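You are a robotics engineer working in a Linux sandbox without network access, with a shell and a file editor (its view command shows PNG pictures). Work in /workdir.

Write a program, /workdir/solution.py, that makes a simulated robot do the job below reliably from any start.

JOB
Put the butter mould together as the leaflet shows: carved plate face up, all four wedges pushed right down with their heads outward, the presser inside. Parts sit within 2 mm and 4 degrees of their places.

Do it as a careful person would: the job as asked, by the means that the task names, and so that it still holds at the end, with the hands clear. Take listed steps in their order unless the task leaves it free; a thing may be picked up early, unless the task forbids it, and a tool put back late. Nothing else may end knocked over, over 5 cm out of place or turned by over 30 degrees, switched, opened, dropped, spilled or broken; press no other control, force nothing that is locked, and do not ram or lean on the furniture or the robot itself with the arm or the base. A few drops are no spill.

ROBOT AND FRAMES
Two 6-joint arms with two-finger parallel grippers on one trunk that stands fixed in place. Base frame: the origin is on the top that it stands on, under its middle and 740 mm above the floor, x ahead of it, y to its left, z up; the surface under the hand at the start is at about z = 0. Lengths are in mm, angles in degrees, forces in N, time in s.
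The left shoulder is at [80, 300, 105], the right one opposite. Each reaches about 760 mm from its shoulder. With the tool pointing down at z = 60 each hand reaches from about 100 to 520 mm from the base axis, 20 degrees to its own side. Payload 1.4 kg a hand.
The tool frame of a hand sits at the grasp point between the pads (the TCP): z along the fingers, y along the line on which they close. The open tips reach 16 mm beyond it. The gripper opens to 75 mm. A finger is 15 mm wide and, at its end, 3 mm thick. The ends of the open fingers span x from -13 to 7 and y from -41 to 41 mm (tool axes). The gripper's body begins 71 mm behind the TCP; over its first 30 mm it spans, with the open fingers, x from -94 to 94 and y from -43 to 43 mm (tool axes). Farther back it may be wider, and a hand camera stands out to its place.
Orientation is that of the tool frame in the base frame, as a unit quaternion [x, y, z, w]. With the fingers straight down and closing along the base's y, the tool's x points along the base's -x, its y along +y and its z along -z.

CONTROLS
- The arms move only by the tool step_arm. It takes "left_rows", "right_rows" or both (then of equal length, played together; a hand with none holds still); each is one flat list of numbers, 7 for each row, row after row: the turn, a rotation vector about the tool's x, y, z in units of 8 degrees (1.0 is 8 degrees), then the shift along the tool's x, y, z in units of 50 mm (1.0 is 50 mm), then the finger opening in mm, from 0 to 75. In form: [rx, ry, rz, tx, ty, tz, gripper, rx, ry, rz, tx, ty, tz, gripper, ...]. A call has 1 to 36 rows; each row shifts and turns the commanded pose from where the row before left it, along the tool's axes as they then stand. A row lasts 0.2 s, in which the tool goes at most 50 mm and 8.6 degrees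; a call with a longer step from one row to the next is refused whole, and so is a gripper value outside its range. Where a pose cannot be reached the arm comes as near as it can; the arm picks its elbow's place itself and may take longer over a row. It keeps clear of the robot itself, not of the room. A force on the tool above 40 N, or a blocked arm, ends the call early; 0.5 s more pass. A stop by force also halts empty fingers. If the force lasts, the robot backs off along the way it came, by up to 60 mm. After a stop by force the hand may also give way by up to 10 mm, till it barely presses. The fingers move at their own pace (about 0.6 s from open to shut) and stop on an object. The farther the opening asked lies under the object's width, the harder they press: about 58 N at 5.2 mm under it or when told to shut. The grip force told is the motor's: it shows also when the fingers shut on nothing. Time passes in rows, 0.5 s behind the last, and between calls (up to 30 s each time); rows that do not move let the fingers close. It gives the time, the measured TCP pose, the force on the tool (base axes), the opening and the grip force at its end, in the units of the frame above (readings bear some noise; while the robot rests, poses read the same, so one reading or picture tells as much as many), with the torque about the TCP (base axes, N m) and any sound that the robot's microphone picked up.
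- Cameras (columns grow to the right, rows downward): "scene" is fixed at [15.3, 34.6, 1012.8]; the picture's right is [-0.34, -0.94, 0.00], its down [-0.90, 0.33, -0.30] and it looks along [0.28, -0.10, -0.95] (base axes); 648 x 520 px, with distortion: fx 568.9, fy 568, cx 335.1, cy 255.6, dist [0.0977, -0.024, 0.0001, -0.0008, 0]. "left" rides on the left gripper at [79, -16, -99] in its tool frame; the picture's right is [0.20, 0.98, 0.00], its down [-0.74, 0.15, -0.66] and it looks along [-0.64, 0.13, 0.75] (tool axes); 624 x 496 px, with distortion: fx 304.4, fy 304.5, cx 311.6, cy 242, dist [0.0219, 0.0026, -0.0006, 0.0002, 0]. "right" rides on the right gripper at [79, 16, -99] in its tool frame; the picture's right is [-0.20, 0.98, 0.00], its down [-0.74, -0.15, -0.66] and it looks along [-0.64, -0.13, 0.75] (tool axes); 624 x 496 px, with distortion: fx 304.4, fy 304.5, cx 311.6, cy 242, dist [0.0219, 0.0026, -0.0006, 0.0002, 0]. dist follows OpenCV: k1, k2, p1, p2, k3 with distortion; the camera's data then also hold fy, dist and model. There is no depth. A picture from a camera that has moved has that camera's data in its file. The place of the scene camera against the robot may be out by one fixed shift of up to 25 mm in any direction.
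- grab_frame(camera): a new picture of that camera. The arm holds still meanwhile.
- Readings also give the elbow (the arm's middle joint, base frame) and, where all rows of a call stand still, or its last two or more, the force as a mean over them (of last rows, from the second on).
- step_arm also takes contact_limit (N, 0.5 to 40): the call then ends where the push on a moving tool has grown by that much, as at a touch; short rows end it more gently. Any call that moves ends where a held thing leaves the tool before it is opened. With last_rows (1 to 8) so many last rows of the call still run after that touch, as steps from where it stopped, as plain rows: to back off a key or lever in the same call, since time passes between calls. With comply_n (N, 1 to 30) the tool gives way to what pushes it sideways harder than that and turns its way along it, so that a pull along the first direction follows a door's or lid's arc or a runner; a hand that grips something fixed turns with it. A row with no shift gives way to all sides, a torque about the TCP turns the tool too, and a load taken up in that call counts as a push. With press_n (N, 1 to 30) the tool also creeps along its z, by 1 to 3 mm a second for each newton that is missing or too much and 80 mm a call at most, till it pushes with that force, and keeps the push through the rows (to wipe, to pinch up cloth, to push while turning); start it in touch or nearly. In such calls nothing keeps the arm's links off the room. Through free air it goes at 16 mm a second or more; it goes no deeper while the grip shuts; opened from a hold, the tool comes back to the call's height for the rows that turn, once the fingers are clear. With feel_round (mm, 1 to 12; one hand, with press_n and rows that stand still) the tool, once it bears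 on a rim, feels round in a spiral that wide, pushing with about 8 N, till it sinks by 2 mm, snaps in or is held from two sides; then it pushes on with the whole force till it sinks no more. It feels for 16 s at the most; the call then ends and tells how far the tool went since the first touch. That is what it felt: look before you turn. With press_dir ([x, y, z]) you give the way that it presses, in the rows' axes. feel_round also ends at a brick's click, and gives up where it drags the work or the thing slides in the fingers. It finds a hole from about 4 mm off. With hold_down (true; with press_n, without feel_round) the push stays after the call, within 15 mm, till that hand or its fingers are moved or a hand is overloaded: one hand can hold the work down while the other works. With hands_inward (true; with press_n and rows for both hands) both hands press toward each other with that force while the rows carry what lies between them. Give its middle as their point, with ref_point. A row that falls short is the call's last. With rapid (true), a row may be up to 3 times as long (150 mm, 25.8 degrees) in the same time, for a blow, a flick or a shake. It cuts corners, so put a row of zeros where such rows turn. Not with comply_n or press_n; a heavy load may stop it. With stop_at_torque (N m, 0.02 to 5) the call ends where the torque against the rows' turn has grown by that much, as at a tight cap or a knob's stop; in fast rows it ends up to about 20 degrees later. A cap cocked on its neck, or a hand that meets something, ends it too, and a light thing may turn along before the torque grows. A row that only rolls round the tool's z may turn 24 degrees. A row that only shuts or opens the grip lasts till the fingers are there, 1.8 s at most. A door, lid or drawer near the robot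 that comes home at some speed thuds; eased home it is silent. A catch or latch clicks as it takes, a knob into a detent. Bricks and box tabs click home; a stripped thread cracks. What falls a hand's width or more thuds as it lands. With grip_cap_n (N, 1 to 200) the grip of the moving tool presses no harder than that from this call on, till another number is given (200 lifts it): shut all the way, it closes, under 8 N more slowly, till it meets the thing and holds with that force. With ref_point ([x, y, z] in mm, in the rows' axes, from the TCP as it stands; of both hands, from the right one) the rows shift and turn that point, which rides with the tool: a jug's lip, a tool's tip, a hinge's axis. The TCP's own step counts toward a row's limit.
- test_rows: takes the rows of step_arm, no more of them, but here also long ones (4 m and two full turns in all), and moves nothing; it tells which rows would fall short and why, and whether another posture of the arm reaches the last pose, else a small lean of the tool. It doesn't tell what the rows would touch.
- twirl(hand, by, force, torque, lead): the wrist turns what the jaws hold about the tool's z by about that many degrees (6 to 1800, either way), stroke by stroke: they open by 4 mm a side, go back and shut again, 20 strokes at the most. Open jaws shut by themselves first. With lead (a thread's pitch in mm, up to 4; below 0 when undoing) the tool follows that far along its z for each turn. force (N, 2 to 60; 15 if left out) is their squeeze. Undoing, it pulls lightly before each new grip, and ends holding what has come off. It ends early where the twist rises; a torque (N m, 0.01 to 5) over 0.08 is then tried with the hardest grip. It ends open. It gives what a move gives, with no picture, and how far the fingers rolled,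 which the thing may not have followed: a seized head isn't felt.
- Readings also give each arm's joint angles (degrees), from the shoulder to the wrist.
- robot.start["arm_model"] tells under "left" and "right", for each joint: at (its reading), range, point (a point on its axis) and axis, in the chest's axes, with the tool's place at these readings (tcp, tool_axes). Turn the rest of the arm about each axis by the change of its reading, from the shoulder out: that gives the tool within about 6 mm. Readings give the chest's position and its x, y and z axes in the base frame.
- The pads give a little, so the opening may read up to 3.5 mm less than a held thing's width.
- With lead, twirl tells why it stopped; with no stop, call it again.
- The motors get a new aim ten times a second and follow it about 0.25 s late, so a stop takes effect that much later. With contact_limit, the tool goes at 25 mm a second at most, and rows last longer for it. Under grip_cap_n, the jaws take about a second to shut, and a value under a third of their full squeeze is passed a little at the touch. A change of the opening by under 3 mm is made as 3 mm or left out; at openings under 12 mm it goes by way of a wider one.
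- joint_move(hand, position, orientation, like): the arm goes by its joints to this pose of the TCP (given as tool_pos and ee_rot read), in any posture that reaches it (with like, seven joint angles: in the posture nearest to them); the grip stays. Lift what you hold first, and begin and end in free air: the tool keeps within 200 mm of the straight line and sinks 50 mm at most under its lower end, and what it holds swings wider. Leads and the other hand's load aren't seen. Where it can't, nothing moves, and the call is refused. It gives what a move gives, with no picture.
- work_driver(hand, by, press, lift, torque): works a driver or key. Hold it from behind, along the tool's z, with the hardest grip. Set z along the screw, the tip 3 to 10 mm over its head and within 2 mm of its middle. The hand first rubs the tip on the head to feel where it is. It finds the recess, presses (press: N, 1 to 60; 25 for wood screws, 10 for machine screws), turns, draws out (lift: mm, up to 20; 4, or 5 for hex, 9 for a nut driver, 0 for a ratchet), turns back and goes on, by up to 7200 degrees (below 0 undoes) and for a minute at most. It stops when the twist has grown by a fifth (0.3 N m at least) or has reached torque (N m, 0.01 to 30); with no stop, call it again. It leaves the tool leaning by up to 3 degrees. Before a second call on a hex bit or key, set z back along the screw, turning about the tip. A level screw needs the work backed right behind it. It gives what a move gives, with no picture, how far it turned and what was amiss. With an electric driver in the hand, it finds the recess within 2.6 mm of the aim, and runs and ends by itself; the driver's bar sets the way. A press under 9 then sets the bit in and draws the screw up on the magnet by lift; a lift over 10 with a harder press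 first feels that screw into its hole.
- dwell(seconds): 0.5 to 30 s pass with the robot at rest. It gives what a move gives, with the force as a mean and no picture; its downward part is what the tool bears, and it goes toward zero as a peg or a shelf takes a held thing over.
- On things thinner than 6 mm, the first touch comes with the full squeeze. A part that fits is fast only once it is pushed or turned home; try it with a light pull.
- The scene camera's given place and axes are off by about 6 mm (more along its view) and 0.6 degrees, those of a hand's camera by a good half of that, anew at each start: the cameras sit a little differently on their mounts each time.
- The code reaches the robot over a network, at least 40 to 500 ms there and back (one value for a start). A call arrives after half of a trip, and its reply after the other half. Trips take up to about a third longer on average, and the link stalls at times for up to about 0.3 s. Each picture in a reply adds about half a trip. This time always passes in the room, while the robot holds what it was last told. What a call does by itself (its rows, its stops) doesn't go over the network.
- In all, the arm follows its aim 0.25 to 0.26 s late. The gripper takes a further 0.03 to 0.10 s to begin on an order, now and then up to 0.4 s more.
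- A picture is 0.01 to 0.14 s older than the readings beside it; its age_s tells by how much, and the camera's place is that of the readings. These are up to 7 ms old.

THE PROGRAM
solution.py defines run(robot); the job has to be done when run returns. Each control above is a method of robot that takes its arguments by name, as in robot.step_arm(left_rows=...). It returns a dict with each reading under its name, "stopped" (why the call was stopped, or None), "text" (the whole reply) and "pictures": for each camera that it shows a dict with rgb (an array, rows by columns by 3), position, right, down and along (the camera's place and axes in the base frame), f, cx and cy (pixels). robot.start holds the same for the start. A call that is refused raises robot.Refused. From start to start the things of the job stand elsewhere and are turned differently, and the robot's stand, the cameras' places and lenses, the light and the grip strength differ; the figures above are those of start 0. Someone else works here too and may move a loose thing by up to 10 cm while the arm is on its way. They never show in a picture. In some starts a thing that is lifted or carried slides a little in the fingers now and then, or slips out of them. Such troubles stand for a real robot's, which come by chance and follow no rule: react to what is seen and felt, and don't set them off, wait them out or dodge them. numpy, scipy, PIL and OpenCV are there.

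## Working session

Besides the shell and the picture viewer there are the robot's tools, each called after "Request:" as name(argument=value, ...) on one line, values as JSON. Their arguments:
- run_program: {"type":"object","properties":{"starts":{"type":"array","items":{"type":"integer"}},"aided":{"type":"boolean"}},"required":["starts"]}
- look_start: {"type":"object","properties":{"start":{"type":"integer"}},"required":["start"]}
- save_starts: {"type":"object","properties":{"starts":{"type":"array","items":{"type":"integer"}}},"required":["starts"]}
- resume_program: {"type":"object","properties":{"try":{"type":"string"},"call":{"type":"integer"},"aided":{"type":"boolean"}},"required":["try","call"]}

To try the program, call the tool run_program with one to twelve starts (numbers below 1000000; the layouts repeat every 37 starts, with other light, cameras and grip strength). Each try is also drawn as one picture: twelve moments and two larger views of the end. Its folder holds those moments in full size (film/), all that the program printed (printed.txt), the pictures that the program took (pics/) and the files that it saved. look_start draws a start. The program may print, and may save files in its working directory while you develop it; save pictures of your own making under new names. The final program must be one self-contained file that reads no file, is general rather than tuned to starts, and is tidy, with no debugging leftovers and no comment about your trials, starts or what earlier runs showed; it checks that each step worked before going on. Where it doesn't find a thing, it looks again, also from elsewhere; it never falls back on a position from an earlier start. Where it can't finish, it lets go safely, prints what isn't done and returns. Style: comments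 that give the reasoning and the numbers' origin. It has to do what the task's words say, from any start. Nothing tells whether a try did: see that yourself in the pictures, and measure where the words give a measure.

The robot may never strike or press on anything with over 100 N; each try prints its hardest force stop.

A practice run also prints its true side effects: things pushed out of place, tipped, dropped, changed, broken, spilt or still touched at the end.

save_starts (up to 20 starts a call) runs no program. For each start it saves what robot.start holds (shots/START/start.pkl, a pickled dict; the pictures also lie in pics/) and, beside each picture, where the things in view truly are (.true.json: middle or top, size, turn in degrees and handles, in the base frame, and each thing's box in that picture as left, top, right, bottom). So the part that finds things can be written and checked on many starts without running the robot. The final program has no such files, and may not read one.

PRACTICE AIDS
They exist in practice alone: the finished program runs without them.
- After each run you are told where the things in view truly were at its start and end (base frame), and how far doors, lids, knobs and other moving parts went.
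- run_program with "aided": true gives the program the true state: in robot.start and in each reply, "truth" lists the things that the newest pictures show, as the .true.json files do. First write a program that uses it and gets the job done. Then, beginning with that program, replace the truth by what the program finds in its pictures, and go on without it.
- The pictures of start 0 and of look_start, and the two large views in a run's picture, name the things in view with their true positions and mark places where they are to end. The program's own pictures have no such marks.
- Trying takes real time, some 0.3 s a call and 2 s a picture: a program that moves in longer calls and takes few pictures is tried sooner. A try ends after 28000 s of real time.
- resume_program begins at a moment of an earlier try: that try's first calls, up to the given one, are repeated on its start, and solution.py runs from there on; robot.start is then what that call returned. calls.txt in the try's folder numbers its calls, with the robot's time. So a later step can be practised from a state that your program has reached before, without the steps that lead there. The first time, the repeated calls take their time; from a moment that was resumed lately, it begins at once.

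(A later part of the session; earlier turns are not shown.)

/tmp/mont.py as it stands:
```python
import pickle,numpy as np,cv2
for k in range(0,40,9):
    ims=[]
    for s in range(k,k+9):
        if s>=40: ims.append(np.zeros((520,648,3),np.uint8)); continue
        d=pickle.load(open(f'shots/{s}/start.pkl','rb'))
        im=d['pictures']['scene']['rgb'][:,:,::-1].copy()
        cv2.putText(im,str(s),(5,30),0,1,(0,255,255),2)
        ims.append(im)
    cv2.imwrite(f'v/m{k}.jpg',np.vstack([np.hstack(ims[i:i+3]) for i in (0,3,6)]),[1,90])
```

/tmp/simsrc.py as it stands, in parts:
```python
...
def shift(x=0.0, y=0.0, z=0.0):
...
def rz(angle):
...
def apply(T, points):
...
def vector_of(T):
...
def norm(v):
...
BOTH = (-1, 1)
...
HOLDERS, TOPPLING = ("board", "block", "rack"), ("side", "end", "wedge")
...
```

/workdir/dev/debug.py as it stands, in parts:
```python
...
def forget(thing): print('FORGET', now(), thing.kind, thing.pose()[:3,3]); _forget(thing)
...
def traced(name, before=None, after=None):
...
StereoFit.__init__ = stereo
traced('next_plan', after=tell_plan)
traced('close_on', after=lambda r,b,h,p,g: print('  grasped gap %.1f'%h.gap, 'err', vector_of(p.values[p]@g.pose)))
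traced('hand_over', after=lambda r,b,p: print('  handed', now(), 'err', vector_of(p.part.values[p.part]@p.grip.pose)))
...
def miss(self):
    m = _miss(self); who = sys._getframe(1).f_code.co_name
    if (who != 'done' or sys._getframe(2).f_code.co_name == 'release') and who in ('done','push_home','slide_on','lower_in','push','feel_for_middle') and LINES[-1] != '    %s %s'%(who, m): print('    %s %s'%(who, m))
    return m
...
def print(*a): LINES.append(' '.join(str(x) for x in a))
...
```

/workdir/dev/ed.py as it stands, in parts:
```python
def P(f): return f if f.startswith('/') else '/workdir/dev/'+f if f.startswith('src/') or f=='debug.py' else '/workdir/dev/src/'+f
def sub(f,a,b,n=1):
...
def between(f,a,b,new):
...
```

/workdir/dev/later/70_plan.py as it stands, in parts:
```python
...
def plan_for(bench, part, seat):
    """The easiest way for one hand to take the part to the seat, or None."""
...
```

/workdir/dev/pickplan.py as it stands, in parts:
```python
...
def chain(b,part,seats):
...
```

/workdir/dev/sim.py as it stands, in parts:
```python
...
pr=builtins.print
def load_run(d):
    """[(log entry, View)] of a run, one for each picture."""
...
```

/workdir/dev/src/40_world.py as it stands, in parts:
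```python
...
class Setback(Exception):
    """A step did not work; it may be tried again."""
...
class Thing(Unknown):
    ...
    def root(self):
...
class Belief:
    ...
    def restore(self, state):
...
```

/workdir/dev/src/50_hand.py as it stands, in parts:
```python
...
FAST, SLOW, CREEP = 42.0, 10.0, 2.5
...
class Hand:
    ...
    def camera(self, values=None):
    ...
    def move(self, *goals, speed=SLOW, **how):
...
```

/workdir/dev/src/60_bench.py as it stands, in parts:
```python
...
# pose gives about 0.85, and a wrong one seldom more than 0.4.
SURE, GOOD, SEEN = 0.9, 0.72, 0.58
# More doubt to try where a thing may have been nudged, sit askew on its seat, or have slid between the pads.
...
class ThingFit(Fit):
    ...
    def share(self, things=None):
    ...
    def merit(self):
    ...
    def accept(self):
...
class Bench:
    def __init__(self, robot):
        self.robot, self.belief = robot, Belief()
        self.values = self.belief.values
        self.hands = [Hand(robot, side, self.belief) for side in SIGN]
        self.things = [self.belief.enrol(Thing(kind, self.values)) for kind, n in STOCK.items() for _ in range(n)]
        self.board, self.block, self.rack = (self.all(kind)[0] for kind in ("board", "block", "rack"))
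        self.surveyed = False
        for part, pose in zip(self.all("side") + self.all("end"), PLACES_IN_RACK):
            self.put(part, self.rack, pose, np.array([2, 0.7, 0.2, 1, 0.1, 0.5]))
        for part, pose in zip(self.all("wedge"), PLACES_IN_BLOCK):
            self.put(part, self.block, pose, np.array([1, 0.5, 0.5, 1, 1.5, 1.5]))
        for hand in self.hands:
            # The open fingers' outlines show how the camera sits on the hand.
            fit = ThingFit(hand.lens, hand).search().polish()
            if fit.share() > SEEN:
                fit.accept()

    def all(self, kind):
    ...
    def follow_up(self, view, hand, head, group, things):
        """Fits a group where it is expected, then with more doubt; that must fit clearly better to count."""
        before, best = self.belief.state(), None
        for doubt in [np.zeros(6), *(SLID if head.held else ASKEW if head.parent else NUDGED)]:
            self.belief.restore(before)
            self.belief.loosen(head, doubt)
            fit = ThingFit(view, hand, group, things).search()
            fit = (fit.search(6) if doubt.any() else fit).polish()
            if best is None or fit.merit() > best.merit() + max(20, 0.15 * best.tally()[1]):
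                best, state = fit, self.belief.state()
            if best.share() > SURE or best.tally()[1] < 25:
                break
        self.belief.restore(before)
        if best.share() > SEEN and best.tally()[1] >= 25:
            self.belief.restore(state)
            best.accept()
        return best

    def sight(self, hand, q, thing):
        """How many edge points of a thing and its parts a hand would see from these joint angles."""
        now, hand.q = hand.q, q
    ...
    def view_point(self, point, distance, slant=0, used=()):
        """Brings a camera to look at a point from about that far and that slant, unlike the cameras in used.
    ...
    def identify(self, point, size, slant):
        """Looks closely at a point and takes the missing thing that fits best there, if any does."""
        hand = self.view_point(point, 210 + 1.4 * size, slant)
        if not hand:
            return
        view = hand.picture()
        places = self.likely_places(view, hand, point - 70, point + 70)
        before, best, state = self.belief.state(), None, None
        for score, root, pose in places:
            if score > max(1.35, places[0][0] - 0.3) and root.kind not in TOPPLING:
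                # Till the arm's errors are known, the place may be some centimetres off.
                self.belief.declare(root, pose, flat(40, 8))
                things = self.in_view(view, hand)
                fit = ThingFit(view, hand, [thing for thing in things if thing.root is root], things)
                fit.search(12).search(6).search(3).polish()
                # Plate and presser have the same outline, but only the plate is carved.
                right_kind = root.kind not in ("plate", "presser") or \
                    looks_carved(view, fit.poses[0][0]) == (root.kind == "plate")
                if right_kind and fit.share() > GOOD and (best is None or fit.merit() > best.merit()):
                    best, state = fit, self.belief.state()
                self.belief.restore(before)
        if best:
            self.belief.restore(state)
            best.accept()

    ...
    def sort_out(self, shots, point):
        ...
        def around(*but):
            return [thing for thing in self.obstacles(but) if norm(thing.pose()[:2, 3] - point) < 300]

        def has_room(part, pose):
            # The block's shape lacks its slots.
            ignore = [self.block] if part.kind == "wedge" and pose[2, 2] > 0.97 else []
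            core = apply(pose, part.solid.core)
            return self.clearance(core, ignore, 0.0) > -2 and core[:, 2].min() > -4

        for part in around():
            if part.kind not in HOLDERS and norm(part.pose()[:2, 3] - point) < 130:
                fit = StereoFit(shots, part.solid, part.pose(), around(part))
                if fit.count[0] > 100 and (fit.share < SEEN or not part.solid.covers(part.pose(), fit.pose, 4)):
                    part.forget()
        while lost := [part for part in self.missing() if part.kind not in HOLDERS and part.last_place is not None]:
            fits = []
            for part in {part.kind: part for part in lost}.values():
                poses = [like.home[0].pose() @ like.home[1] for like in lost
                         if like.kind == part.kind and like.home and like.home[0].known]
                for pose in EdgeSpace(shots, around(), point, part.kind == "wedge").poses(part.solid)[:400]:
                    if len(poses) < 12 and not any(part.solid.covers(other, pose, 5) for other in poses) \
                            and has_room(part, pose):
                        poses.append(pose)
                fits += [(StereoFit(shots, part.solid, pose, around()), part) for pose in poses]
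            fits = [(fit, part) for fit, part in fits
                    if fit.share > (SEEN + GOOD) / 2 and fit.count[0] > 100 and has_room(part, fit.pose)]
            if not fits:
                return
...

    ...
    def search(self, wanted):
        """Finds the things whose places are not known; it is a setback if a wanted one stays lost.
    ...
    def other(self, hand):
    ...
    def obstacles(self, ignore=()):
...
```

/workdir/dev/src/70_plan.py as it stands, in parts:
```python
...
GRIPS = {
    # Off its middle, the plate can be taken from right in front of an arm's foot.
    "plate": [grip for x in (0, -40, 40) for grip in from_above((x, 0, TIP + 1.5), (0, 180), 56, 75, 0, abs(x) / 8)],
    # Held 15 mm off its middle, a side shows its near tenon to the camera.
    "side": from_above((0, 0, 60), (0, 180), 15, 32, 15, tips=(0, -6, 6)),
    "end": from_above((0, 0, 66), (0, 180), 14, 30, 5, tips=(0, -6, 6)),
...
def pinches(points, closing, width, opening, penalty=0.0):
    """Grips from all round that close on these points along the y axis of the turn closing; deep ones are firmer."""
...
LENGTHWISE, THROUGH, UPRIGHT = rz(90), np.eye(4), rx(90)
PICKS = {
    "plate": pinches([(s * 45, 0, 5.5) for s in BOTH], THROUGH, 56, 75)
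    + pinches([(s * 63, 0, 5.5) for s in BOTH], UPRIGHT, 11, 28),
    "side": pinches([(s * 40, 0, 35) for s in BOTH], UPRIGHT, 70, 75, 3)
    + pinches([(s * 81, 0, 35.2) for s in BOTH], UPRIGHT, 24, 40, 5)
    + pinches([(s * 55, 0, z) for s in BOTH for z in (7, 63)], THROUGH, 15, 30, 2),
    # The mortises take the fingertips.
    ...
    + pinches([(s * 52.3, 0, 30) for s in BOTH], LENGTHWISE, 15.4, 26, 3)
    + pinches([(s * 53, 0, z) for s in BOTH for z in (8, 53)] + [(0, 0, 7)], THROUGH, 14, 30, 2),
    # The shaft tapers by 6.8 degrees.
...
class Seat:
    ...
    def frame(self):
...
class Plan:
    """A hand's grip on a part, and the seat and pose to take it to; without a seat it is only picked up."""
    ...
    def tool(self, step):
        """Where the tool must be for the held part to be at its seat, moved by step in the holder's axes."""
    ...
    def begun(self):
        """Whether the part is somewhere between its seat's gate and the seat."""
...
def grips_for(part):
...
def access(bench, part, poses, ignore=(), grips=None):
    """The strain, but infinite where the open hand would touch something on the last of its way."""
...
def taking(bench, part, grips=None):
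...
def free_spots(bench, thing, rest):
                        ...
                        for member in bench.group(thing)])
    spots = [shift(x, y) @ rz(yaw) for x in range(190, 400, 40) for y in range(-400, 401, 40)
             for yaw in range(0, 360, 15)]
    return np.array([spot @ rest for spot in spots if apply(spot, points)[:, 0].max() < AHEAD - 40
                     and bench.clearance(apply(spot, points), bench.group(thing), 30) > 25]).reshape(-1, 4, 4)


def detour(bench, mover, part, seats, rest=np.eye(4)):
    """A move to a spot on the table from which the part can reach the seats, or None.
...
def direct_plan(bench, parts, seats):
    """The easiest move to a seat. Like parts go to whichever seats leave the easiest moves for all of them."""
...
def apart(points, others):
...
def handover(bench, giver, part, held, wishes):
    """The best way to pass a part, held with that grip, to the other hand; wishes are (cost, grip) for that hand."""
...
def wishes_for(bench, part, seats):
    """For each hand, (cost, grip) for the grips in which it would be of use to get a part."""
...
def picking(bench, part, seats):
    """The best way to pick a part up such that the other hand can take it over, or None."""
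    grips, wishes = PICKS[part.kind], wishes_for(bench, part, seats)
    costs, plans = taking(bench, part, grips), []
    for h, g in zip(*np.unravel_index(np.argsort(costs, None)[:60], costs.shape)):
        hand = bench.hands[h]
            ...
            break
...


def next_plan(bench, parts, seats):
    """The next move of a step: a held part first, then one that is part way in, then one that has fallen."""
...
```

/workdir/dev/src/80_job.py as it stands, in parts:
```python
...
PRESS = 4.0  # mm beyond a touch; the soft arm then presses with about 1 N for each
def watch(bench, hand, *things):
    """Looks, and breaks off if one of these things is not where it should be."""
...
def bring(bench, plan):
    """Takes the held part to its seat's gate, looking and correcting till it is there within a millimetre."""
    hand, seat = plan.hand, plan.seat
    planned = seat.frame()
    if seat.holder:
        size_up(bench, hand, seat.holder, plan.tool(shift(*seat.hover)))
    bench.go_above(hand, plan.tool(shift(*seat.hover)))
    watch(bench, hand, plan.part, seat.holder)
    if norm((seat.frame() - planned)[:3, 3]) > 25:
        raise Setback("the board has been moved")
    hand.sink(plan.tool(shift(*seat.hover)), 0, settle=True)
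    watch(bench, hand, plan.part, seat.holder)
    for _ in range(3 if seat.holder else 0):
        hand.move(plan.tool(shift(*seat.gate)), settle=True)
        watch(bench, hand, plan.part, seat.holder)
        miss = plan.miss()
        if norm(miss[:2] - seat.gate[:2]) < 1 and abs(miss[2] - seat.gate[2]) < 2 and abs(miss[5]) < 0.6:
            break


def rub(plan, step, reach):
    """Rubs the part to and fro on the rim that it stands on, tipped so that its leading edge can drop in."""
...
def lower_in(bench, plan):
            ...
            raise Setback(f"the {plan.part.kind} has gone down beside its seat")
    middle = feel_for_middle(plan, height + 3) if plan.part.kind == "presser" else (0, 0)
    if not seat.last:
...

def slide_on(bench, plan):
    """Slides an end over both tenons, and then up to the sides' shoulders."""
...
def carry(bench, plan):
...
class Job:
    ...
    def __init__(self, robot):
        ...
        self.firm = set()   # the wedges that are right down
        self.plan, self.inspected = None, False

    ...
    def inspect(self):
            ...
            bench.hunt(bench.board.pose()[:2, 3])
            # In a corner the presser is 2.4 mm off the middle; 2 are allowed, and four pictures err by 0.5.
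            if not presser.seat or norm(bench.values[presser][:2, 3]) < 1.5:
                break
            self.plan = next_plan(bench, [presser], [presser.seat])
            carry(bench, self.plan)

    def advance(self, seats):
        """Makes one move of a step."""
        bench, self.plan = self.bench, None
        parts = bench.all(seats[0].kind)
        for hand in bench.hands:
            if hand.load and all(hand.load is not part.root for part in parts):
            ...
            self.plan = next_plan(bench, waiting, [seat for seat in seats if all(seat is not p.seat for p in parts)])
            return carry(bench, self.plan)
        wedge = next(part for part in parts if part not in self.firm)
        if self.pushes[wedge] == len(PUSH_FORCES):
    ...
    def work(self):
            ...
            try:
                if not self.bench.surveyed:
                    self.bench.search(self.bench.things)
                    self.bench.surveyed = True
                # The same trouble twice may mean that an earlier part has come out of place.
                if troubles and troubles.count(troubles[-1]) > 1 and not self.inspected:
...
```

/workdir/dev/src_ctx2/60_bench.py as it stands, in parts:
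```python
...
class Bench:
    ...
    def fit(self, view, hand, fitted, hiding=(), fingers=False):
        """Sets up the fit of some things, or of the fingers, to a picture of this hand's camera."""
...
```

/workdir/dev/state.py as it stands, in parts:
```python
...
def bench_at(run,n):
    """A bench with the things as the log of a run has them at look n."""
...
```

```bash
cd /workdir && grep -n -v "^  look\|^    " runs/022_start7/debug.txt | sed -n '20,70p' | cut -c1-250; echo; grep -n -v "^  look\|^    " runs/022_start4/debug.txt | grep -A40 "TROUBLE" | cut -c1-200 | head -60
```

```text
24:   carved 0.08
25:   carved 0.07
26:   carved 0.07
27:  IDENT 7 r call 13 (2.0s) wed 65/0.86 wed 54/0.91 wed 58/0.83 wed 58/0.69 blo 158/0.96 | REJ wed 59/0.54 wed 61/0.62 wed 56/0.70 wed 58/0.60 blo 154/0.70 | REJ pla 191/0.44 | REJ pla 192/0.43 | REJ pla 182/0.44 | REJ pla 182/0.45 | REJ wed 53/0.9
29:   places (0.4s) rac 1.80 (325,485,-14) rac 1.67 (305,490,127) rac 1.65 (300,490,-135) rac 1.62 (320,490,-67) pla 1.52 (260,495,-112) pla 1.52 (260,495,67) pla 1.42 (290,455,165) pla 1.42 (290,455,-14)
30:   carved 0.41
31:   carved 0.42
32:  IDENT 9 l call 16 (2.0s) sid 234/0.91 sid 224/0.93 end 146/0.90 end 121/0.95 rac 469/0.71 | REJ sid 274/0.25 sid 246/0.26 end 148/0.28 end 100/0.14 rac 390/0.23 | REJ sid 229/0.13 sid 192/0.25 end 160/0.34 end 139/0.25 rac 316/0.24 | REJ sid 173
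34:   places (0.8s) pla 1.25 (445,510,97) pla 1.25 (445,510,-82) pla 1.25 (415,495,-22) pla 1.25 (415,495,157)
36:   places (0.7s) pla 1.41 (710,-585,0) pla 1.41 (710,-585,180) pla 1.40 (570,-585,0) pla 1.40 (570,-585,180)
38:   places (1.1s) pla 1.99 (295,-85,59) pla 1.99 (295,-85,-120) pla 1.46 (265,-140,59) pla 1.46 (265,-140,-120)
40:   places (0.4s) pla 2.00 (295,-85,59) pla 2.00 (295,-85,-120) pla 1.45 (320,-30,67) pla 1.45 (320,-30,-112)
41:   carved 0.25
42:   carved 0.25
43:  IDENT 14 r call 25 (0.7s) REJ pla 189/0.68 | REJ pla 189/0.68
45:   places (1.5s) pla 1.27 (175,720,45) pla 1.26 (175,720,-135) pla 1.26 (170,760,157) pla 1.26 (170,760,-22)
47:   places (1.0s) pla 1.45 (355,-590,0) pla 1.45 (355,-590,180) pla 1.41 (215,-655,172) pla 1.41 (210,-655,0)
49:   places (1.0s) pla 1.26 (460,285,142) pla 1.26 (460,285,-37) pla 1.26 (490,295,75) pla 1.26 (490,295,-105)
51:   places (1.1s) pla 1.97 (295,-90,59) pla 1.97 (295,-90,-120) pla 1.63 (705,-105,-172) pla 1.63 (705,-105,7)
53:   places (0.6s) pla 2.00 (295,-85,59) pla 2.00 (295,-85,-120) pla 1.44 (325,-30,59) pla 1.44 (325,-30,-120)
54:   carved 0.25
55:   carved 0.25
56:  IDENT 20 r call 39 (0.9s) REJ pla 194/0.66 | REJ pla 195/0.66
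58:   places (0.3s) pla 1.19 (635,-35,-14) pla 1.19 (635,-35,165) pla 1.14 (775,-170,165) pla 1.14 (775,-170,-14)
59:  IDENT 22 r call 41 (0.5s) 
61:   places (1.1s) pla 1.84 (290,-90,59) pla 1.84 (290,-90,-120) pla 1.36 (320,-35,59) pla 1.36 (320,-35,-120)
63:   places (0.4s) pla 1.99 (295,-85,59) pla 1.99 (295,-85,-120) pla 1.45 (270,-140,-112) pla 1.45 (270,-140,67)
64:   carved 0.25
65:   carved 0.25
66:  IDENT 25 r call 45 (0.7s) REJ pla 185/0.69 | REJ pla 188/0.69
68:   places (1.2s) pla 1.26 (590,640,-14) pla 1.26 (590,640,165) pla 1.26 (620,665,97) pla 1.26 (620,665,-82)
70:   places (0.9s) pla 1.56 (380,-590,0) pla 1.56 (380,-590,180) pla 1.53 (445,-595,0) pla 1.53 (445,-595,180)
72:   places (1.0s) pla 1.45 (570,-85,90) pla 1.45 (570,-85,-90) pla 1.27 (550,-80,37) pla 1.27 (550,-80,-142)
73:   places (0.9s) pla 1.96 (305,-70,59) pla 1.96 (305,-70,-120) pla 1.46 (330,-15,67) pla 1.46 (330,-15,-112)
75:   places (0.7s) pla 1.99 (295,-85,59) pla 1.99 (295,-85,-120) pla 1.47 (320,-30,67) pla 1.47 (320,-30,-112)
76:   carved 0.25
77:   carved 0.25
78:  IDENT 30 r call 57 (1.2s) pla 201/0.97 | REJ pla 202/0.97
79:PLAN c57 t191 plate left lean 10  width 56 from [292.57 -87.23   0.  ] to board [ 0.  0. 16.] cost 1.4
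83:  grasped gap 55.0 err [-0.22  0.   -0.08  0.    0.12  0.  ]
85:  lifted c68 t215 err [-0.11 -0.02 -0.28 -0.1   0.03 -0.1 ]
87:  sized up c70 t223 57
91:  brought c76 t235 [-0.33  0.32  0.09  0.04 -0.15  0.17] inhand [-0.13  0.06 -0.21 -0.09 -0.05 -0.01]
95:  down c79 t239 [0.09 0.23 0.63 0.3  0.1  0.05] [-0.1  0.7 -0.3]
98:PLAN c84 t245 side left lean 5  width 15 from [261.11 507.49   8.07] to board [  0.  -36.5  11. ] cost 1.2
102:  grasped gap 14.6 err [1.33 0.   2.21 0.   0.11 0.  ]
104:  lifted c94 t261 err [ 0.9  -0.11  2.14 -0.91  0.17  0.22]
105:  sized up c94 t261 234
109:  brought c100 t275 [-0.44 -0.45  0.02  0.04 -0.04  0.  ] inhand [ 0.9  -0.27  1.94 -0.88  0.12  0.3 ]
113:  down c103 t279 [-0.5   0.09 -1.2   0.02  0.14 -0.06] [ 0.2 -0.5  2.4]
116:PLAN c108 t284 side left lean 5  width 15 from [310.29 489.85   8.05] to board [ 0.  36.5 11. ] cost 1.3

286:TROUBLE None
291:  MEASURED A [-0.39  0.1 ] [-0.64  0.06] [-0.86 -0.51]
292:PLAN c378 t767 presser right lean 10  width 28 from [311.83 -67.02  27.05] to board [ 0.  0. 27.] cost 1.3
296:  grasped gap 26.6 err [ 0.9   0.    0.74  0.    0.02 -0.  ]
297:   STOPPED 387 stopped in row 12 (right hand): the held thing left the tool; the commanded pose is now the measured one
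298:FORGET c387 t789 presser [312.03 -66.8   81.47]
299:TRIAL FAILED C the presser has slipped out of the fingers
300:SETBACK c387 t789 the presser has slipped out of the fingers
301:   places (0.7s) pre 1.51 (430,710,-14) pre 1.51 (430,710,165) pre 1.50 (820,-600,90) pre 1.50 (820,-600,-90)
303:   places (1.3s) pre 1.24 (505,-85,-97) pre 1.24 (505,-85,82) pre 1.22 (310,-300,14) pre 1.22 (310,-300,-165)
305:   places (1.0s) pre 1.47 (550,665,-7) pre 1.47 (550,665,172) pre 1.41 (535,700,82) pre 1.41 (535,700,-97)
307:   places (1.0s) pre 1.52 (820,-400,90) pre 1.52 (820,-400,-90) pre 1.39 (815,-650,90) pre 1.39 (815,-650,-90)
309:   places (0.9s) pre 1.28 (565,30,-172) pre 1.28 (565,30,7) pre 1.24 (820,-245,59) pre 1.24 (820,-245,-120)
311:   places (0.6s) pre 1.43 (585,670,0) pre 1.43 (585,670,180) pre 1.38 (640,665,0) pre 1.38 (640,665,180)
313:   places (0.6s) pre 1.19 (170,-695,157) pre 1.19 (170,-695,-22) pre 1.10 (200,-680,-82) pre 1.10 (200,-680,97)
315:   places (0.7s) pre 1.29 (495,300,-112) pre 1.29 (495,300,67) pre 1.29 (455,290,142) pre 1.29 (455,290,-37)
317:   places (1.5s) pre 1.46 (800,-285,75) pre 1.46 (800,-285,-105) pre 1.42 (600,-280,90) pre 1.42 (600,-280,-90)
319:   places (0.8s) pre 1.56 (635,-295,105) pre 1.56 (635,-295,-75) pre 1.55 (815,-525,90) pre 1.55 (815,-525,-90)
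321:   places (0.6s) pre 1.44 (645,660,0) pre 1.44 (645,660,180) pre 1.38 (740,655,0) pre 1.38 (740,655,180)
323:   places (0.7s) pre 1.27 (355,-515,59) pre 1.27 (355,-515,-120) pre 1.27 (340,-480,172) pre 1.27 (340,-480,-7)
325:   places (0.7s) pre 1.27 (625,-75,45) pre 1.27 (625,-75,-135) pre 1.20 (675,-70,142) pre 1.20 (675,-70,-37)
330:FORGET c433 t956 plate [312.22 -67.73  15.83]
331:LAID c433 t956 presser board [311. -68.  69.] tilt 0
332:  HUNT c433 t956 [307.67 -65.88] 4 (25s) pla 292/0.37 sid 579/0.84 sid 556/0.86 end 542/0.89 end 457/0.88 wed 149/0.93 wed 159/0.95 wed 172/0.94 wed 151/0.91 pla 314/0.44 pla 573/0.26 pla 586/0.24
333:   places (0.6s) pla 1.52 (475,685,157) pla 1.52 (475,685,-22) pla 1.51 (820,-605,90) pla 1.51 (820,-605,-90)
335:   places (0.8s) pla 1.22 (275,-305,-172) pla 1.22 (275,-305,7) pla 1.22 (500,-135,67) pla 1.22 (500,-135,-112)
337:   places (0.6s) pla 1.43 (550,665,0) pla 1.43 (550,665,180) pla 1.39 (740,655,0) pla 1.39 (740,655,180)
339:   places (0.6s) pla 1.52 (820,-400,90) pla 1.52 (820,-400,-90) pla 1.39 (815,-625,90) pla 1.39 (815,-625,-90)
341:   places (0.9s) pla 1.22 (265,265,112) pla 1.22 (265,265,-67) pla 1.22 (315,230,-7) pla 1.22 (320,230,172)
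343:   places (0.6s) pla 1.44 (585,665,0) pla 1.44 (585,665,180) pla 1.38 (640,665,0) pla 1.38 (640,665,180)
345:   places (0.6s) pla 1.19 (170,-695,157) pla 1.19 (170,-695,-22) pla 1.09 (120,-700,75) pla 1.09 (120,-700,-105)
347:   places (0.7s) pla 1.26 (460,285,142) pla 1.26 (460,285,-37) pla 1.26 (495,295,75) pla 1.26 (495,295,-105)
349:   places (0.8s) pla 1.40 (800,-285,-112) pla 1.40 (800,-290,75) pla 1.39 (610,-280,-82) pla 1.39 (610,-280,97)
351:   places (0.9s) pla 1.57 (640,-305,97) pla 1.57 (640,-305,-82) pla 1.55 (815,-525,90) pla 1.55 (815,-525,-90)
353:   places (0.6s) pla 1.44 (640,660,0) pla 1.44 (640,660,180) pla 1.38 (740,655,0) pla 1.38 (740,655,180)
355:   places (0.7s) pla 1.26 (350,-485,172) pla 1.26 (350,-485,-7) pla 1.26 (360,-515,52) pla 1.26 (360,-515,-127)
357:   places (1.0s) pla 1.54 (820,-615,90) pla 1.54 (820,-615,-90) pla 1.48 (605,-310,90) pla 1.48 (605,-310,-90)
362:  HUNT c480 t1159 [312.22 -67.73] 4 (11s) sid 576/0.86 sid 537/0.88 end 526/0.92 end 431/0.91 wed 137/0.95 wed 131/0.92 wed 186/0.89 wed 158/0.91 pre 405/0.87 pla 0/0.00 pla 349/0.34 pla 445/0.29
363:   places (0.9s) pla 1.52 (475,685,157) pla 1.52 (475,685,-22) pla 1.51 (820,-600,90) pla 1.51 (820,-600,-90)
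365:   places (0.2s) pla 1.48 (510,665,0) pla 1.48 (510,665,180) pla 1.41 (455,665,0) pla 1.41 (455,665,180)
366:   carved 0.07
```

```bash
cd /workdir && grep -n -A22 "^PLAN.* end " runs/022_start7/debug.txt | cut -c1-220 | head -50; python3 dev/lk.py 022_start7 "[14,20,30]" 3 0.6 2>&1 | tail -2; cat dev/lk.py
```

```text
135:PLAN c134 t326 end left lean 10  width 14 from [408.98 456.56   8.03] to board [77.  0. 16.] cost 1.4
136-  look 57 l call 136 (0.2s) end 187/0.90 end 161/0.88 rac 744/0.85
137-  look 58 l call 138 (0.2s) end 182/0.95 end 196/0.86 rac 688/0.85
138-  look 59 l call 140 (0.2s) end 157/0.91 end 210/0.88 rac 563/0.85
139-  grasped gap 13.3 err [1.54 0.   1.4  0.   0.06 0.  ]
140-  look 60 l call 144 (0.3s) end 192/0.95 rac 644/0.86 | end 145/0.86 | REJ end 146/0.88 | REJ end 145/0.88
141-  lifted c144 t342 err [ 0.93  0.09  1.2  -0.26 -0.15 -0.01]
142-  sized up c144 t342 657
143-   STOPPED 145 stopped in row 6 (left hand): the held thing left the tool; the commanded pose is now the measured one
144-FORGET c145 t345 end [406.58 434.67 141.14]
145-SETBACK c145 t345 the end has slipped out of the fingers
146-  look 61 l call 149 (0.3s) REJ end 201/0.19 rac 878/0.61 | REJ end 201/0.19 rac 878/0.61 | REJ end 200/0.18 rac 878/0.60
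147-  look 62 l call 151 (0.6s) REJ boa 66/0.85 end 183/0.23 rac 454/0.52 | boa 71/0.82 | REJ end 179/0.13 rac 455/0.55 | REJ end 183/0.22 rac 455/0.53
148-  look 63 l call 153 (0.3s) REJ end 145/0.35 rac 805/0.59 | REJ end 145/0.35 rac 805/0.59 | REJ end 141/0.35 rac 803/0.59
149-  look 64 l call 155 (0.4s) REJ boa 95/0.92 sid 101/0.80 sid 51/0.86 end 229/0.37 rac 252/0.70 | boa 93/0.89 sid 101/0.75 sid 51/0.84 | REJ end 226/0.37 rac 256/0.71 | REJ end 224/0.42 rac 246/0.63
150-FORGET c155 t374 end [359.08 473.26   8.23]
151-LAID c155 t374 end rack [384. 454.  43.] tilt 46
152-  HUNT c155 t374 [416.67 459.39] 4 (17s) end 769/0.36 end 765/0.35 end 739/0.21 end 878/0.73 end 867/0.73 end 875/0.72 end 884/0.44 end 844/0.38 end 911/0.50 end 926/0.39 end 909/0.44 end 926/0.28 end 744/0.26 end 67
153-   places (1.1s) end 1.50 (795,560,90) end 1.50 (795,560,-90) end 1.50 (795,490,90) end 1.50 (795,490,-90) end 1.35 (533,-30,75) end 1.32 (607,-64,-120) end 1.24 (559,-63,127) end 1.24 (625,-30,-67)
154-  look 65 l call 159 (0.1s) end 224/0.82 rac 588/0.81
155-   places (1.2s) end 1.59 (805,735,90) end 1.59 (805,735,-90) end 1.39 (760,780,150) end 1.39 (760,780,-30) end 1.27 (435,637,180) end 1.26 (477,704,-59) end 1.25 (435,708,0) end 1.24 (412,666,119)
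156-  look 66 l call 161 (0.4s) REJ boa 184/0.86 pla 52/0.98 sid 130/0.86 sid 103/0.90 end 123/0.84 rac 254/0.63 | boa 183/0.90 pla 53/0.92 sid 129/0.88 sid 104/0.90 | end 124/0.85 rac 251/0.65 | REJ end 125/0.84 rac 251
157-   places (1.4s) end 1.59 (800,555,90) end 1.59 (800,610,90) end 1.59 (800,665,90) end 1.59 (805,720,90) end 1.26 (425,529,-67) end 1.25 (370,473,165) end 1.24 (358,505,105) end 1.23 (384,542,-7)
                                              ~~~^^^^^^^^^^^^^^^^^^^^^^^^^^^
ValueError: invalid literal for int() with base 10: '022_start7'
import sys,cv2,glob
sys.path.insert(0,'/workdir/dev')
from mont import mont
d=glob.glob('/workdir/runs/%03d_start%s'%(int(sys.argv[1].split(':')[0]),(sys.argv[1]+':*').split(':')[1]))[0];ims=[]
for i in eval(sys.argv[2]):
    im=cv2.imread(d+'/look%03d.jpg'%i);cv2.putText(im,str(i),(8,40),0,1.4,(0,255,255),3);ims.append(im)
cols=int(sys.argv[3]) if len(sys.argv)>3 else 2
mont(ims,cols,'/workdir/v/m.jpg',float(sys.argv[4]) if len(sys.argv)>4 else min(1,1900/1248/cols))
```

```bash
cd /workdir && grep -n "LAID\|FORGET\|HUNT\|SETBACK" runs/022_start7/debug.txt | cut -c1-200; python3 dev/lk.py 22:7 "[14,30,61,62,63,64]" 3 0.62
```

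```text
144:FORGET c145 t345 end [406.58 434.67 141.14]
145:SETBACK c145 t345 the end has slipped out of the fingers
150:FORGET c155 t374 end [359.08 473.26   8.23]
151:LAID c155 t374 end rack [384. 454.  43.] tilt 46
152:  HUNT c155 t374 [416.67 459.39] 4 (17s) end 769/0.36 end 765/0.35 end 739/0.21 end 878/0.73 end 867/0.73 end 875/0.72 end 884/0.44 end 844/0.38 end 911/0.50 end 926/0.39 end 909/0.44 end 926/0.28
174:  HUNT c186 t501 [ 650. -115.] 4 (10s) end 68/0.47 end 705/0.30 end 717/0.32 end 527/0.24 end 602/0.30 end 629/0.24 end 714/0.20 end 650/0.26 end 656/0.31 end 699/0.25 end 684/0.23 end 640/0.27
185:  HUNT c203 t570 [ 385. -570.] 4 (10s) end 0/0.00 end 577/0.14 end 722/0.20 end 676/0.16 end 487/0.14 end 509/0.16 end 627/0.18 end 506/0.19 end 848/0.14 end 821/0.18 end 820/0.11 end 819/0.23
192:LAID c214 t613 end rack [354. 475.  49.] tilt 12
193:  HUNT c214 t613 [359.08 473.26] 4 (9s) end 804/0.71 end 749/0.48 end 811/0.40 end 603/0.67 end 722/0.36 end 920/0.33 end 764/0.39 end 761/0.36 end 571/0.42 end 353/0.39
194:SETBACK c214 t613 no hand can move the end
195:SETBACK c216 t628 no hand can move the end
196:SETBACK c218 t633 no hand can move the end
197:SETBACK c220 t638 no hand can move the end
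198:SETBACK c222 t643 no hand can move the end
```

View /workdir/v/m.jpg

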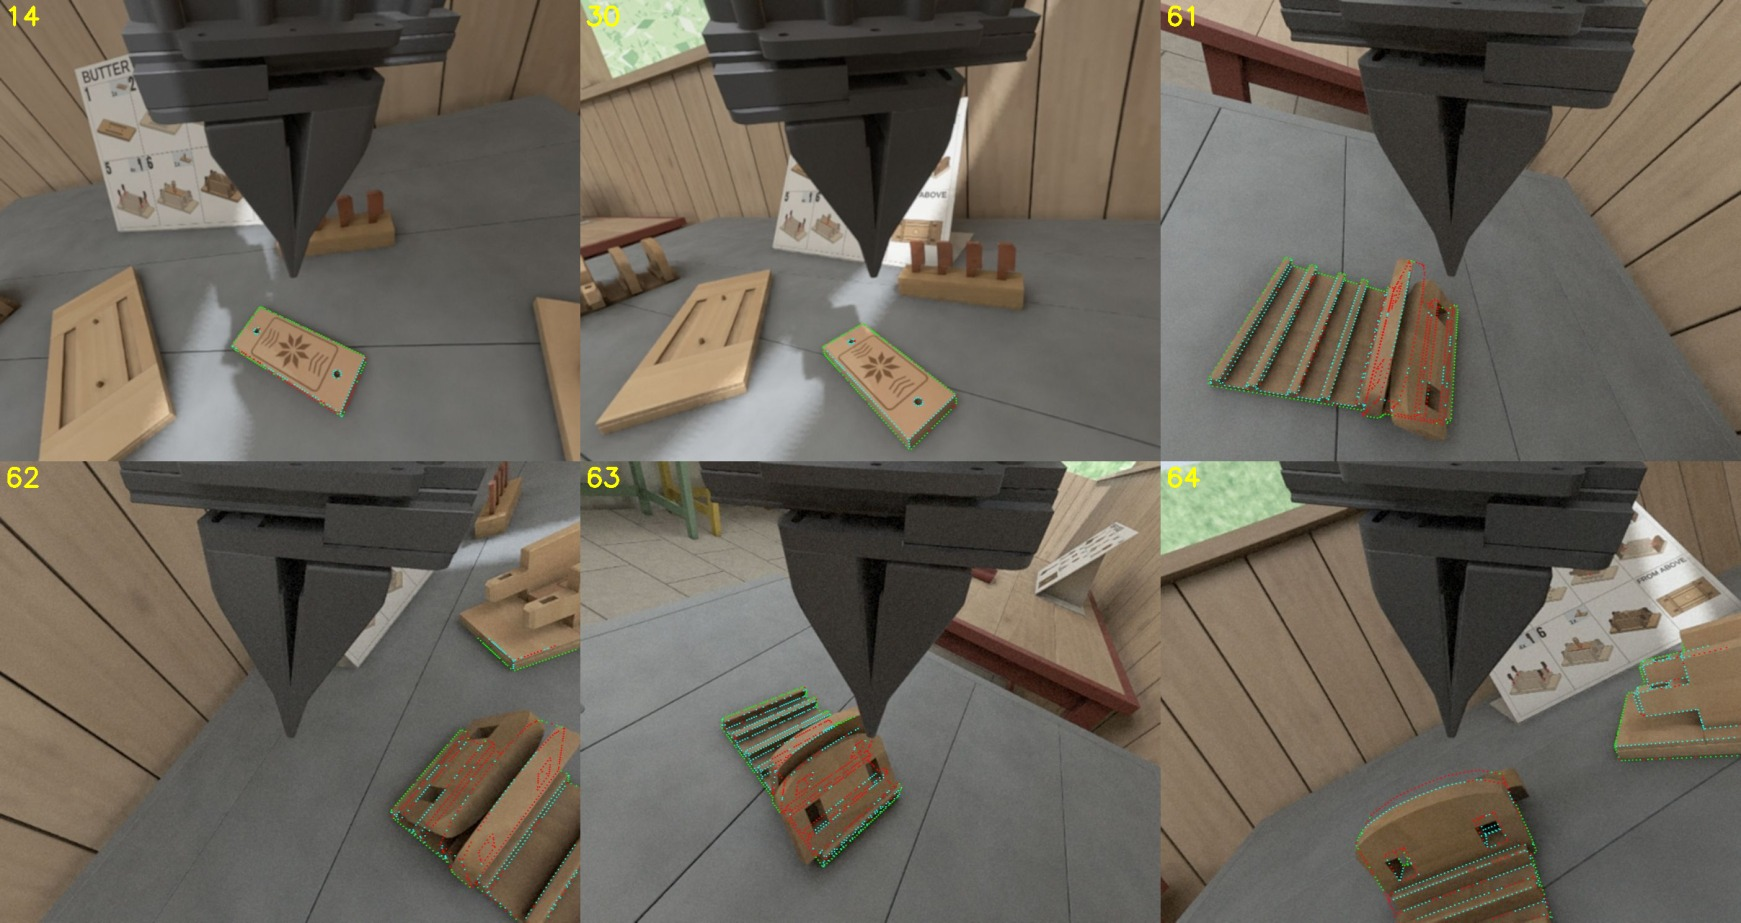

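```bash
cd /workdir && python3 - <<'E'
import sys; sys.path.insert(0,'/workdir/dev')
from sim import *
log=load_run('/workdir/runs/022_start7'); 
a=cv2.imread('runs/022_start7/look014.jpg')[450:720,340:640]
b=cv2.resize(cv2.imread(log[14]['file']),None,fx=1.5,fy=1.5,interpolation=cv2.INTER_CUBIC)[::-1,::-1][450:720,340:640]
cv2.imwrite('v/m.jpg',cv2.resize(np.hstack([a,b]),None,fx=2.6,fy=2.6,interpolation=cv2.INTER_CUBIC))
for n in (13,14,20,25,30): pr(log[n]['offsets'],log[n]['camera'][:3,3])
E
grep -n "^  look\|IDENT" runs/022_start7/debug.txt | head -16 | cut -c1-200
```

```text
[-1.42  0.57 -0.11  1.6  -0.48 -2.29] [ 156.93 -164.42  300.03]
[-1.42  0.57 -0.11  1.6  -0.48 -2.29] [ 156.93 -164.42  300.03]
[-1.51  0.52 -0.01  1.57 -0.44 -2.19] [ 158.22 -169.51  300.33]
[-1.49  0.62 -0.05  1.74 -0.47 -2.1 ] [ 153.49 -168.27  304.94]
[-1.57  0.45  0.19  1.7  -0.4  -1.99] [  96.09 -192.75  228.5 ]
2:  look 0 r call 5 (0.0s) 
8:  IDENT 1 r call 5 (2.0s) pre 225/0.85 | REJ pre 226/0.85 | REJ pla 202/0.76 | REJ pla 202/0.76 | REJ wed 64/0.19 wed 62/0.19 wed 57/0.11 wed 51/0.00 blo 182/0.32 | REJ wed 51/0.04 wed 54/0.17 wed 6
9:  look 2 l call 8 (0.0s) 
15:  IDENT 3 l call 8 (3.8s) REJ pla 164/0.45 | REJ pla 160/0.46 | REJ sid 256/0.07 sid 240/0.12 end 134/0.25 end 113/0.08 rac 228/0.11 | REJ sid 180/0.12 sid 199/0.05 end 146/0.30 end 162/0.25 rac 16
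16:  look 4 r call 11 (0.1s) boa 482/0.96 pre 70/1.00
20:  IDENT 5 r call 11 (1.3s) REJ pla 196/0.61 | REJ pla 195/0.61 | REJ wed 64/0.28 wed 69/0.38 wed 60/0.13 wed 65/0.03 blo 190/0.47 | REJ wed 62/0.03 wed 58/0.14 wed 61/0.28 wed 64/0.30 blo 192/0.46
21:  look 6 r call 13 (0.1s) pre 52/0.90
27:  IDENT 7 r call 13 (2.0s) wed 65/0.86 wed 54/0.91 wed 58/0.83 wed 58/0.69 blo 158/0.96 | REJ wed 59/0.54 wed 61/0.62 wed 56/0.70 wed 58/0.60 blo 154/0.70 | REJ pla 191/0.44 | REJ pla 192/0.43 | RE
28:  look 8 l call 16 (0.0s) 
32:  IDENT 9 l call 16 (2.0s) sid 234/0.91 sid 224/0.93 end 146/0.90 end 121/0.95 rac 469/0.71 | REJ sid 274/0.25 sid 246/0.26 end 148/0.28 end 100/0.14 rac 390/0.23 | REJ sid 229/0.13 sid 192/0.25 en
33:  look 10 l call 18 (0.2s) boa 325/0.94 sid 113/0.90 sid 115/0.83 end 67/0.79 end 49/0.73 rac 248/0.71
35:  look 11 r call 21 (0.1s) wed 37/0.73 blo 76/0.93 pre 168/0.82
37:  look 12 r call 23 (0.2s) boa 301/0.92 wed 28/0.68 wed 13/1.00 blo 99/0.90 pre 28/1.00
39:  look 13 r call 25 (0.2s) boa 476/0.97 end 10/1.00 rac 17/0.88 wed 31/0.74 wed 44/0.89 blo 84/0.88 pre 99/1.00
43:  IDENT 14 r call 25 (0.7s) REJ pla 189/0.68 | REJ pla 189/0.68
44:  look 15 l call 28 (0.3s) sid 241/0.94 sid 202/0.90 end 109/0.93 end 76/0.89 rac 459/0.79
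```

View /workdir/v/m.jpg

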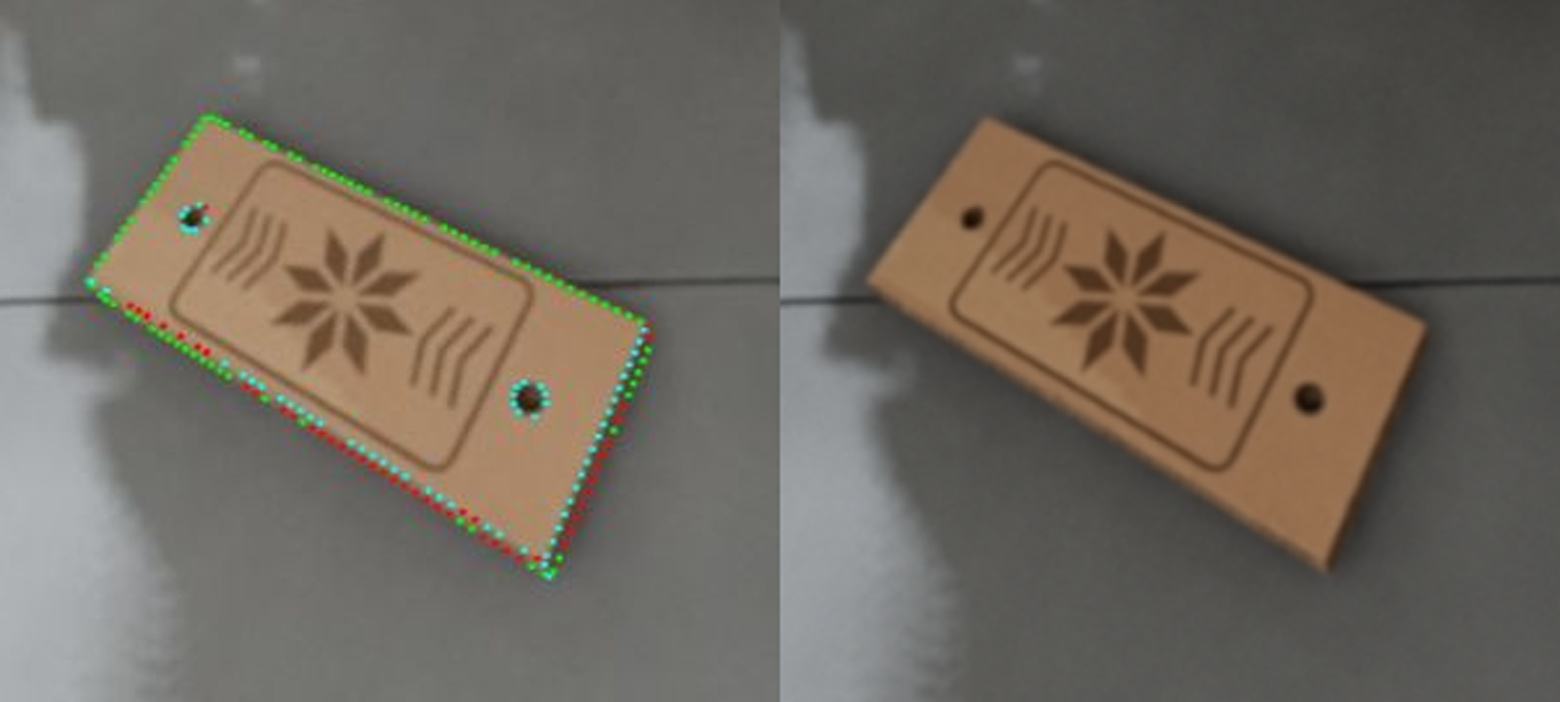

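```bash
cd /workdir && python3 - <<'E'
import sys; sys.path.insert(0,'dev')
from ed import *
# presser
between('80_job.py','''    middle = feel_for_middle''','def slide_on','''    if plan.part.kind == "presser":
        # It has 2 mm of play each way, and only now shows in one picture with the walls round it.
        steer(bench, plan, np.array([0, 0, max(height, 1) + 4]), 0.6)
    if not seat.last:
        hand.move(plan.tool(shift(z=min(height, 3) - PRESS)), speed=CREEP, shaking=True)


''')
between('80_job.py','''    for _ in range(3 if seat.holder else 0):''','def rub(','''    if seat.holder:
        steer(bench, plan, seat.gate, 1.0)


def steer(bench, plan, step, within):
    """Moves the held part to this shift from its seat, looking and correcting till it is within so many mm."""
    for _ in range(3):
        plan.hand.move(plan.tool(shift(*step)), settle=True)
        watch(bench, plan.hand, plan.part, plan.seat.holder)
        miss = plan.miss()
        if norm(miss[:2] - step[:2]) < within and abs(miss[2] - step[2]) < 2 and abs(miss[5]) < 0.6:
            break


''')
sub('80_job.py','''"""Takes the held part to its seat's gate, looking and correcting till it is there within a millimetre."""''','''"""Takes the held part to its seat's gate."""''')
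sub('80_job.py','''            # In a corner the presser is 2.4 mm off the middle; 2 are allowed, and four pictures err by 0.5.
            if not presser.seat or norm(bench.values[presser][:2, 3]) < 1.5:''','''            # In a corner the presser is 2.4 mm off the middle; 2 are allowed, and four pictures err by up to 0.7.
            if not presser.seat or norm(bench.values[presser][:2, 3]) < 1.3:''')
# plate on its pins
sub('60_bench.py','''        for part in around():
            if part.kind not in HOLDERS and norm(part.pose()[:2, 3] - point) < 130:
''','''        for part in around():
            pinned = part.kind in HOLDERS or part.kind == "plate" and part.parent is self.board and part.seat
            if not pinned and norm(part.pose()[:2, 3] - point) < 130:
''')
# identify
sub('60_bench.py','''        hand = self.view_point(point, 210 + 1.4 * size, slant)
        if not hand:
            return
''','''        hand = self.view_point(point, 210 + 1.4 * size, slant, self.in_vain[-4:])
        if not hand:
            return
''')
sub('60_bench.py','''                if right_kind and fit.share() > GOOD and (best is None or fit.merit() > best.merit()):''','''                # From some sides the edges of the thin plate run together.
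                enough = FAIR if root.kind == "plate" else GOOD
                if right_kind and fit.share() > enough and (best is None or fit.merit() > best.merit()):''')
sub('60_bench.py','''            self.belief.restore(state)
            best.accept()

    def hunt''','''            self.belief.restore(state)
            best.accept()
        else:
            self.in_vain.append(hand.camera())

    def hunt''')
sub('60_bench.py','''        self.surveyed = False
''','''        self.in_vain = []   # the camera poses from which a close look showed nothing
''')
sub('60_bench.py','SURE, GOOD, SEEN = 0.9, 0.72, 0.58','SURE, GOOD, FAIR, SEEN = 0.9, 0.72, 0.65, 0.58')
sub('60_bench.py','fit.share > (SEEN + GOOD) / 2 and','fit.share > FAIR and')
sub('80_job.py','''                if not self.bench.surveyed:
                    self.bench.search(self.bench.things)
                    self.bench.surveyed = True
''','''                if not self.surveyed:
                    self.bench.search(self.bench.things)
                    self.surveyed = True
''')
sub('80_job.py','self.plan, self.inspected = None, False','self.plan, self.surveyed, self.inspected = None, False, False')
# planning
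between('70_plan.py','def next_plan','','''def plan_for(bench, parts, seats):
    """A move for one of these like parts: to a seat, to a better spot, into a hand or into the other; or None."""
    part, plan = parts[0], None
    if not (part.held and part.grip in PICKS[part.kind]):
        mover = bench.block if part.parent is bench.block and not part.fallen else part
        plan = direct_plan(bench, parts, seats) or (mover.kind != "wedge" and detour(bench, mover, part, seats))
    if not plan and part.held:
        return handover(bench, part.parent, part, grips_for(part)[0],
                        wishes_for(bench, part, seats)[bench.other(part.parent)])
    return plan or picking(bench, part, seats)


def clearing(bench, part):
    """A move that takes the nearest neighbour out of the way of the hand that wants a part, or None."""
    points = apply(part.pose(), part.solid.points)
    gaps = {thing: apart(points, apply(thing.pose(), thing.solid.points)) for thing in bench.obstacles([part])
            if thing.kind not in ("board", "rack", "wedge") and thing.parent is not bench.board}
    moves = (detour(bench, thing, thing, []) for thing in sorted(gaps, key=gaps.get) if gaps[thing] < 50)
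    return next(filter(None, moves), None)


def next_plan(bench, parts, seats):
    """The next move of a step: a held part first, then one that is part way in, then one that has fallen."""
    held = [part for part in parts if part.held]
    for part, seat in itertools.product([] if held else parts, seats):
        for pose in seat.poses:
            if seat.holder and Plan(0, None, part, None, seat, pose).begun():
                costs = taking(bench, part) + access(bench, part, [seat.frame() @ pose], [part])
                h, g = np.unravel_index(costs.argmin(), costs.shape)
                if np.isfinite(costs[h, g]):
                    return Plan(costs[h, g], bench.hands[h], part, GRIPS[part.kind][g], seat, pose)
    groups = [[part] for part in parts if part.fallen] + [[part for part in parts if not part.fallen]]
    moves = itertools.chain((plan_for(bench, group, seats) for group in ([held] if held else groups) if group),
                            (clearing(bench, part) for part in parts if not held))
    if plan := next(filter(None, moves), None):
        return plan
    raise Setback(f"no hand can move the {parts[0].kind}")
''')
sub('70_plan.py','''    grips, wishes = PICKS[part.kind], wishes_for(bench, part, seats)
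    costs, plans''','''    if not PICKS[part.kind]:
        return None
    grips, wishes = PICKS[part.kind], wishes_for(bench, part, seats)
    costs, plans''')
sub('70_plan.py','''    spots = [shift(x, y) @ rz(yaw) for x in range(190, 400, 40) for y in range(-400, 401, 40)
             for yaw in range(0, 360, 15)]
''','''    # A part that has fallen needs room for a hand all round it.
    fallen = [other.pose()[:2, 3] for other in bench.obstacles([thing]) if other.fallen]
    spots = [shift(x, y) @ rz(yaw) for x in range(190, 400, 40) for y in range(-400, 401, 40)
             if all(norm(place - (x, y)) > 200 for place in fallen) for yaw in range(0, 360, 15)]
''')
sub('70_plan.py','''pinches([(s * 55, 0, z) for s in BOTH for z in (7, 63)], THROUGH, 15, 30, 2),''','''pinches([(x, 0, z) for x in (-60, 0, 60) for z in (7, 63)], THROUGH, 15, 27, 2),''')
sub('70_plan.py','''    + pinches([(s * 53, 0, z) for s in BOTH for z in (8, 53)] + [(0, 0, 7)], THROUGH, 14, 30, 2),''','''    + pinches([(x, 0, z) for x in (-53, 0, 53) for z in (7, 69 - x * x / 180)], THROUGH, 14, 26, 2),''')
sub('80_job.py','''            return carry(bench, self.plan)
        wedge =''','''            carry(bench, self.plan)
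            # A fallen part may have leant on what was taken.
            for part in waiting:
                if part.known and part.fallen and not part.held:
                    part.forget()
            return None
        wedge =''')
sub('debug.py',"'push','feel_for_middle')","'push','steer')")
sub('debug.py',"traced('next_plan', after=tell_plan)","traced('next_plan', after=tell_plan)\ntraced('clearing', after=lambda r,b,p: print('CLEARING', r and r.part.kind))")
E
cat > /tmp/a.py <<'E'
import sys; sys.path.insert(0,'/workdir/dev')
from state import *
from pickplan import chain
log=pickle.load(open('/workdir/runs/022_start7/log.pkl','rb'))
n=[i for i,L in enumerate(log) if L['call']>214][0] if log[-1]['call']>214 else len(log)-1
b,hand,steps=bench_at('022_start7',n)
for p in b.all('end'): pr(p.known and (p.parent and p.parent.kind, vector_of(p.pose()), p.fallen))
pr(chain(b,b.all('end')[0],steps[2])); pr(chain(b,b.all('end')[0],steps[2]))
E
python3 /tmp/a.py; python3 dev/pickplan.py drops "[(26,0),(26,1)]"
```

```text
('rack', array([359.88, 470.05,  12.05, -12.  ,  -3.69,  70.3 ]), np.False_)
('rack', array([ 410.86,  445.01,   17.27,   31.08,  -43.19, -102.41]), np.True_)
FAIL no hand can move the end 10s
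FAIL no hand can move the end 10s
26 0 end ['LAID c0 t0 end None [356. 159.  51.] tilt 29', 'LAID c0 t0 end rack [400. 207.  47.] tilt 10'] 
     FAIL no hand can move the end 8s
26 1 wedge ['LAID c0 t0 wedge None [ 452. -306.   10.] tilt 90'] 
     SEAT r w7 lean4 c1 2s
```

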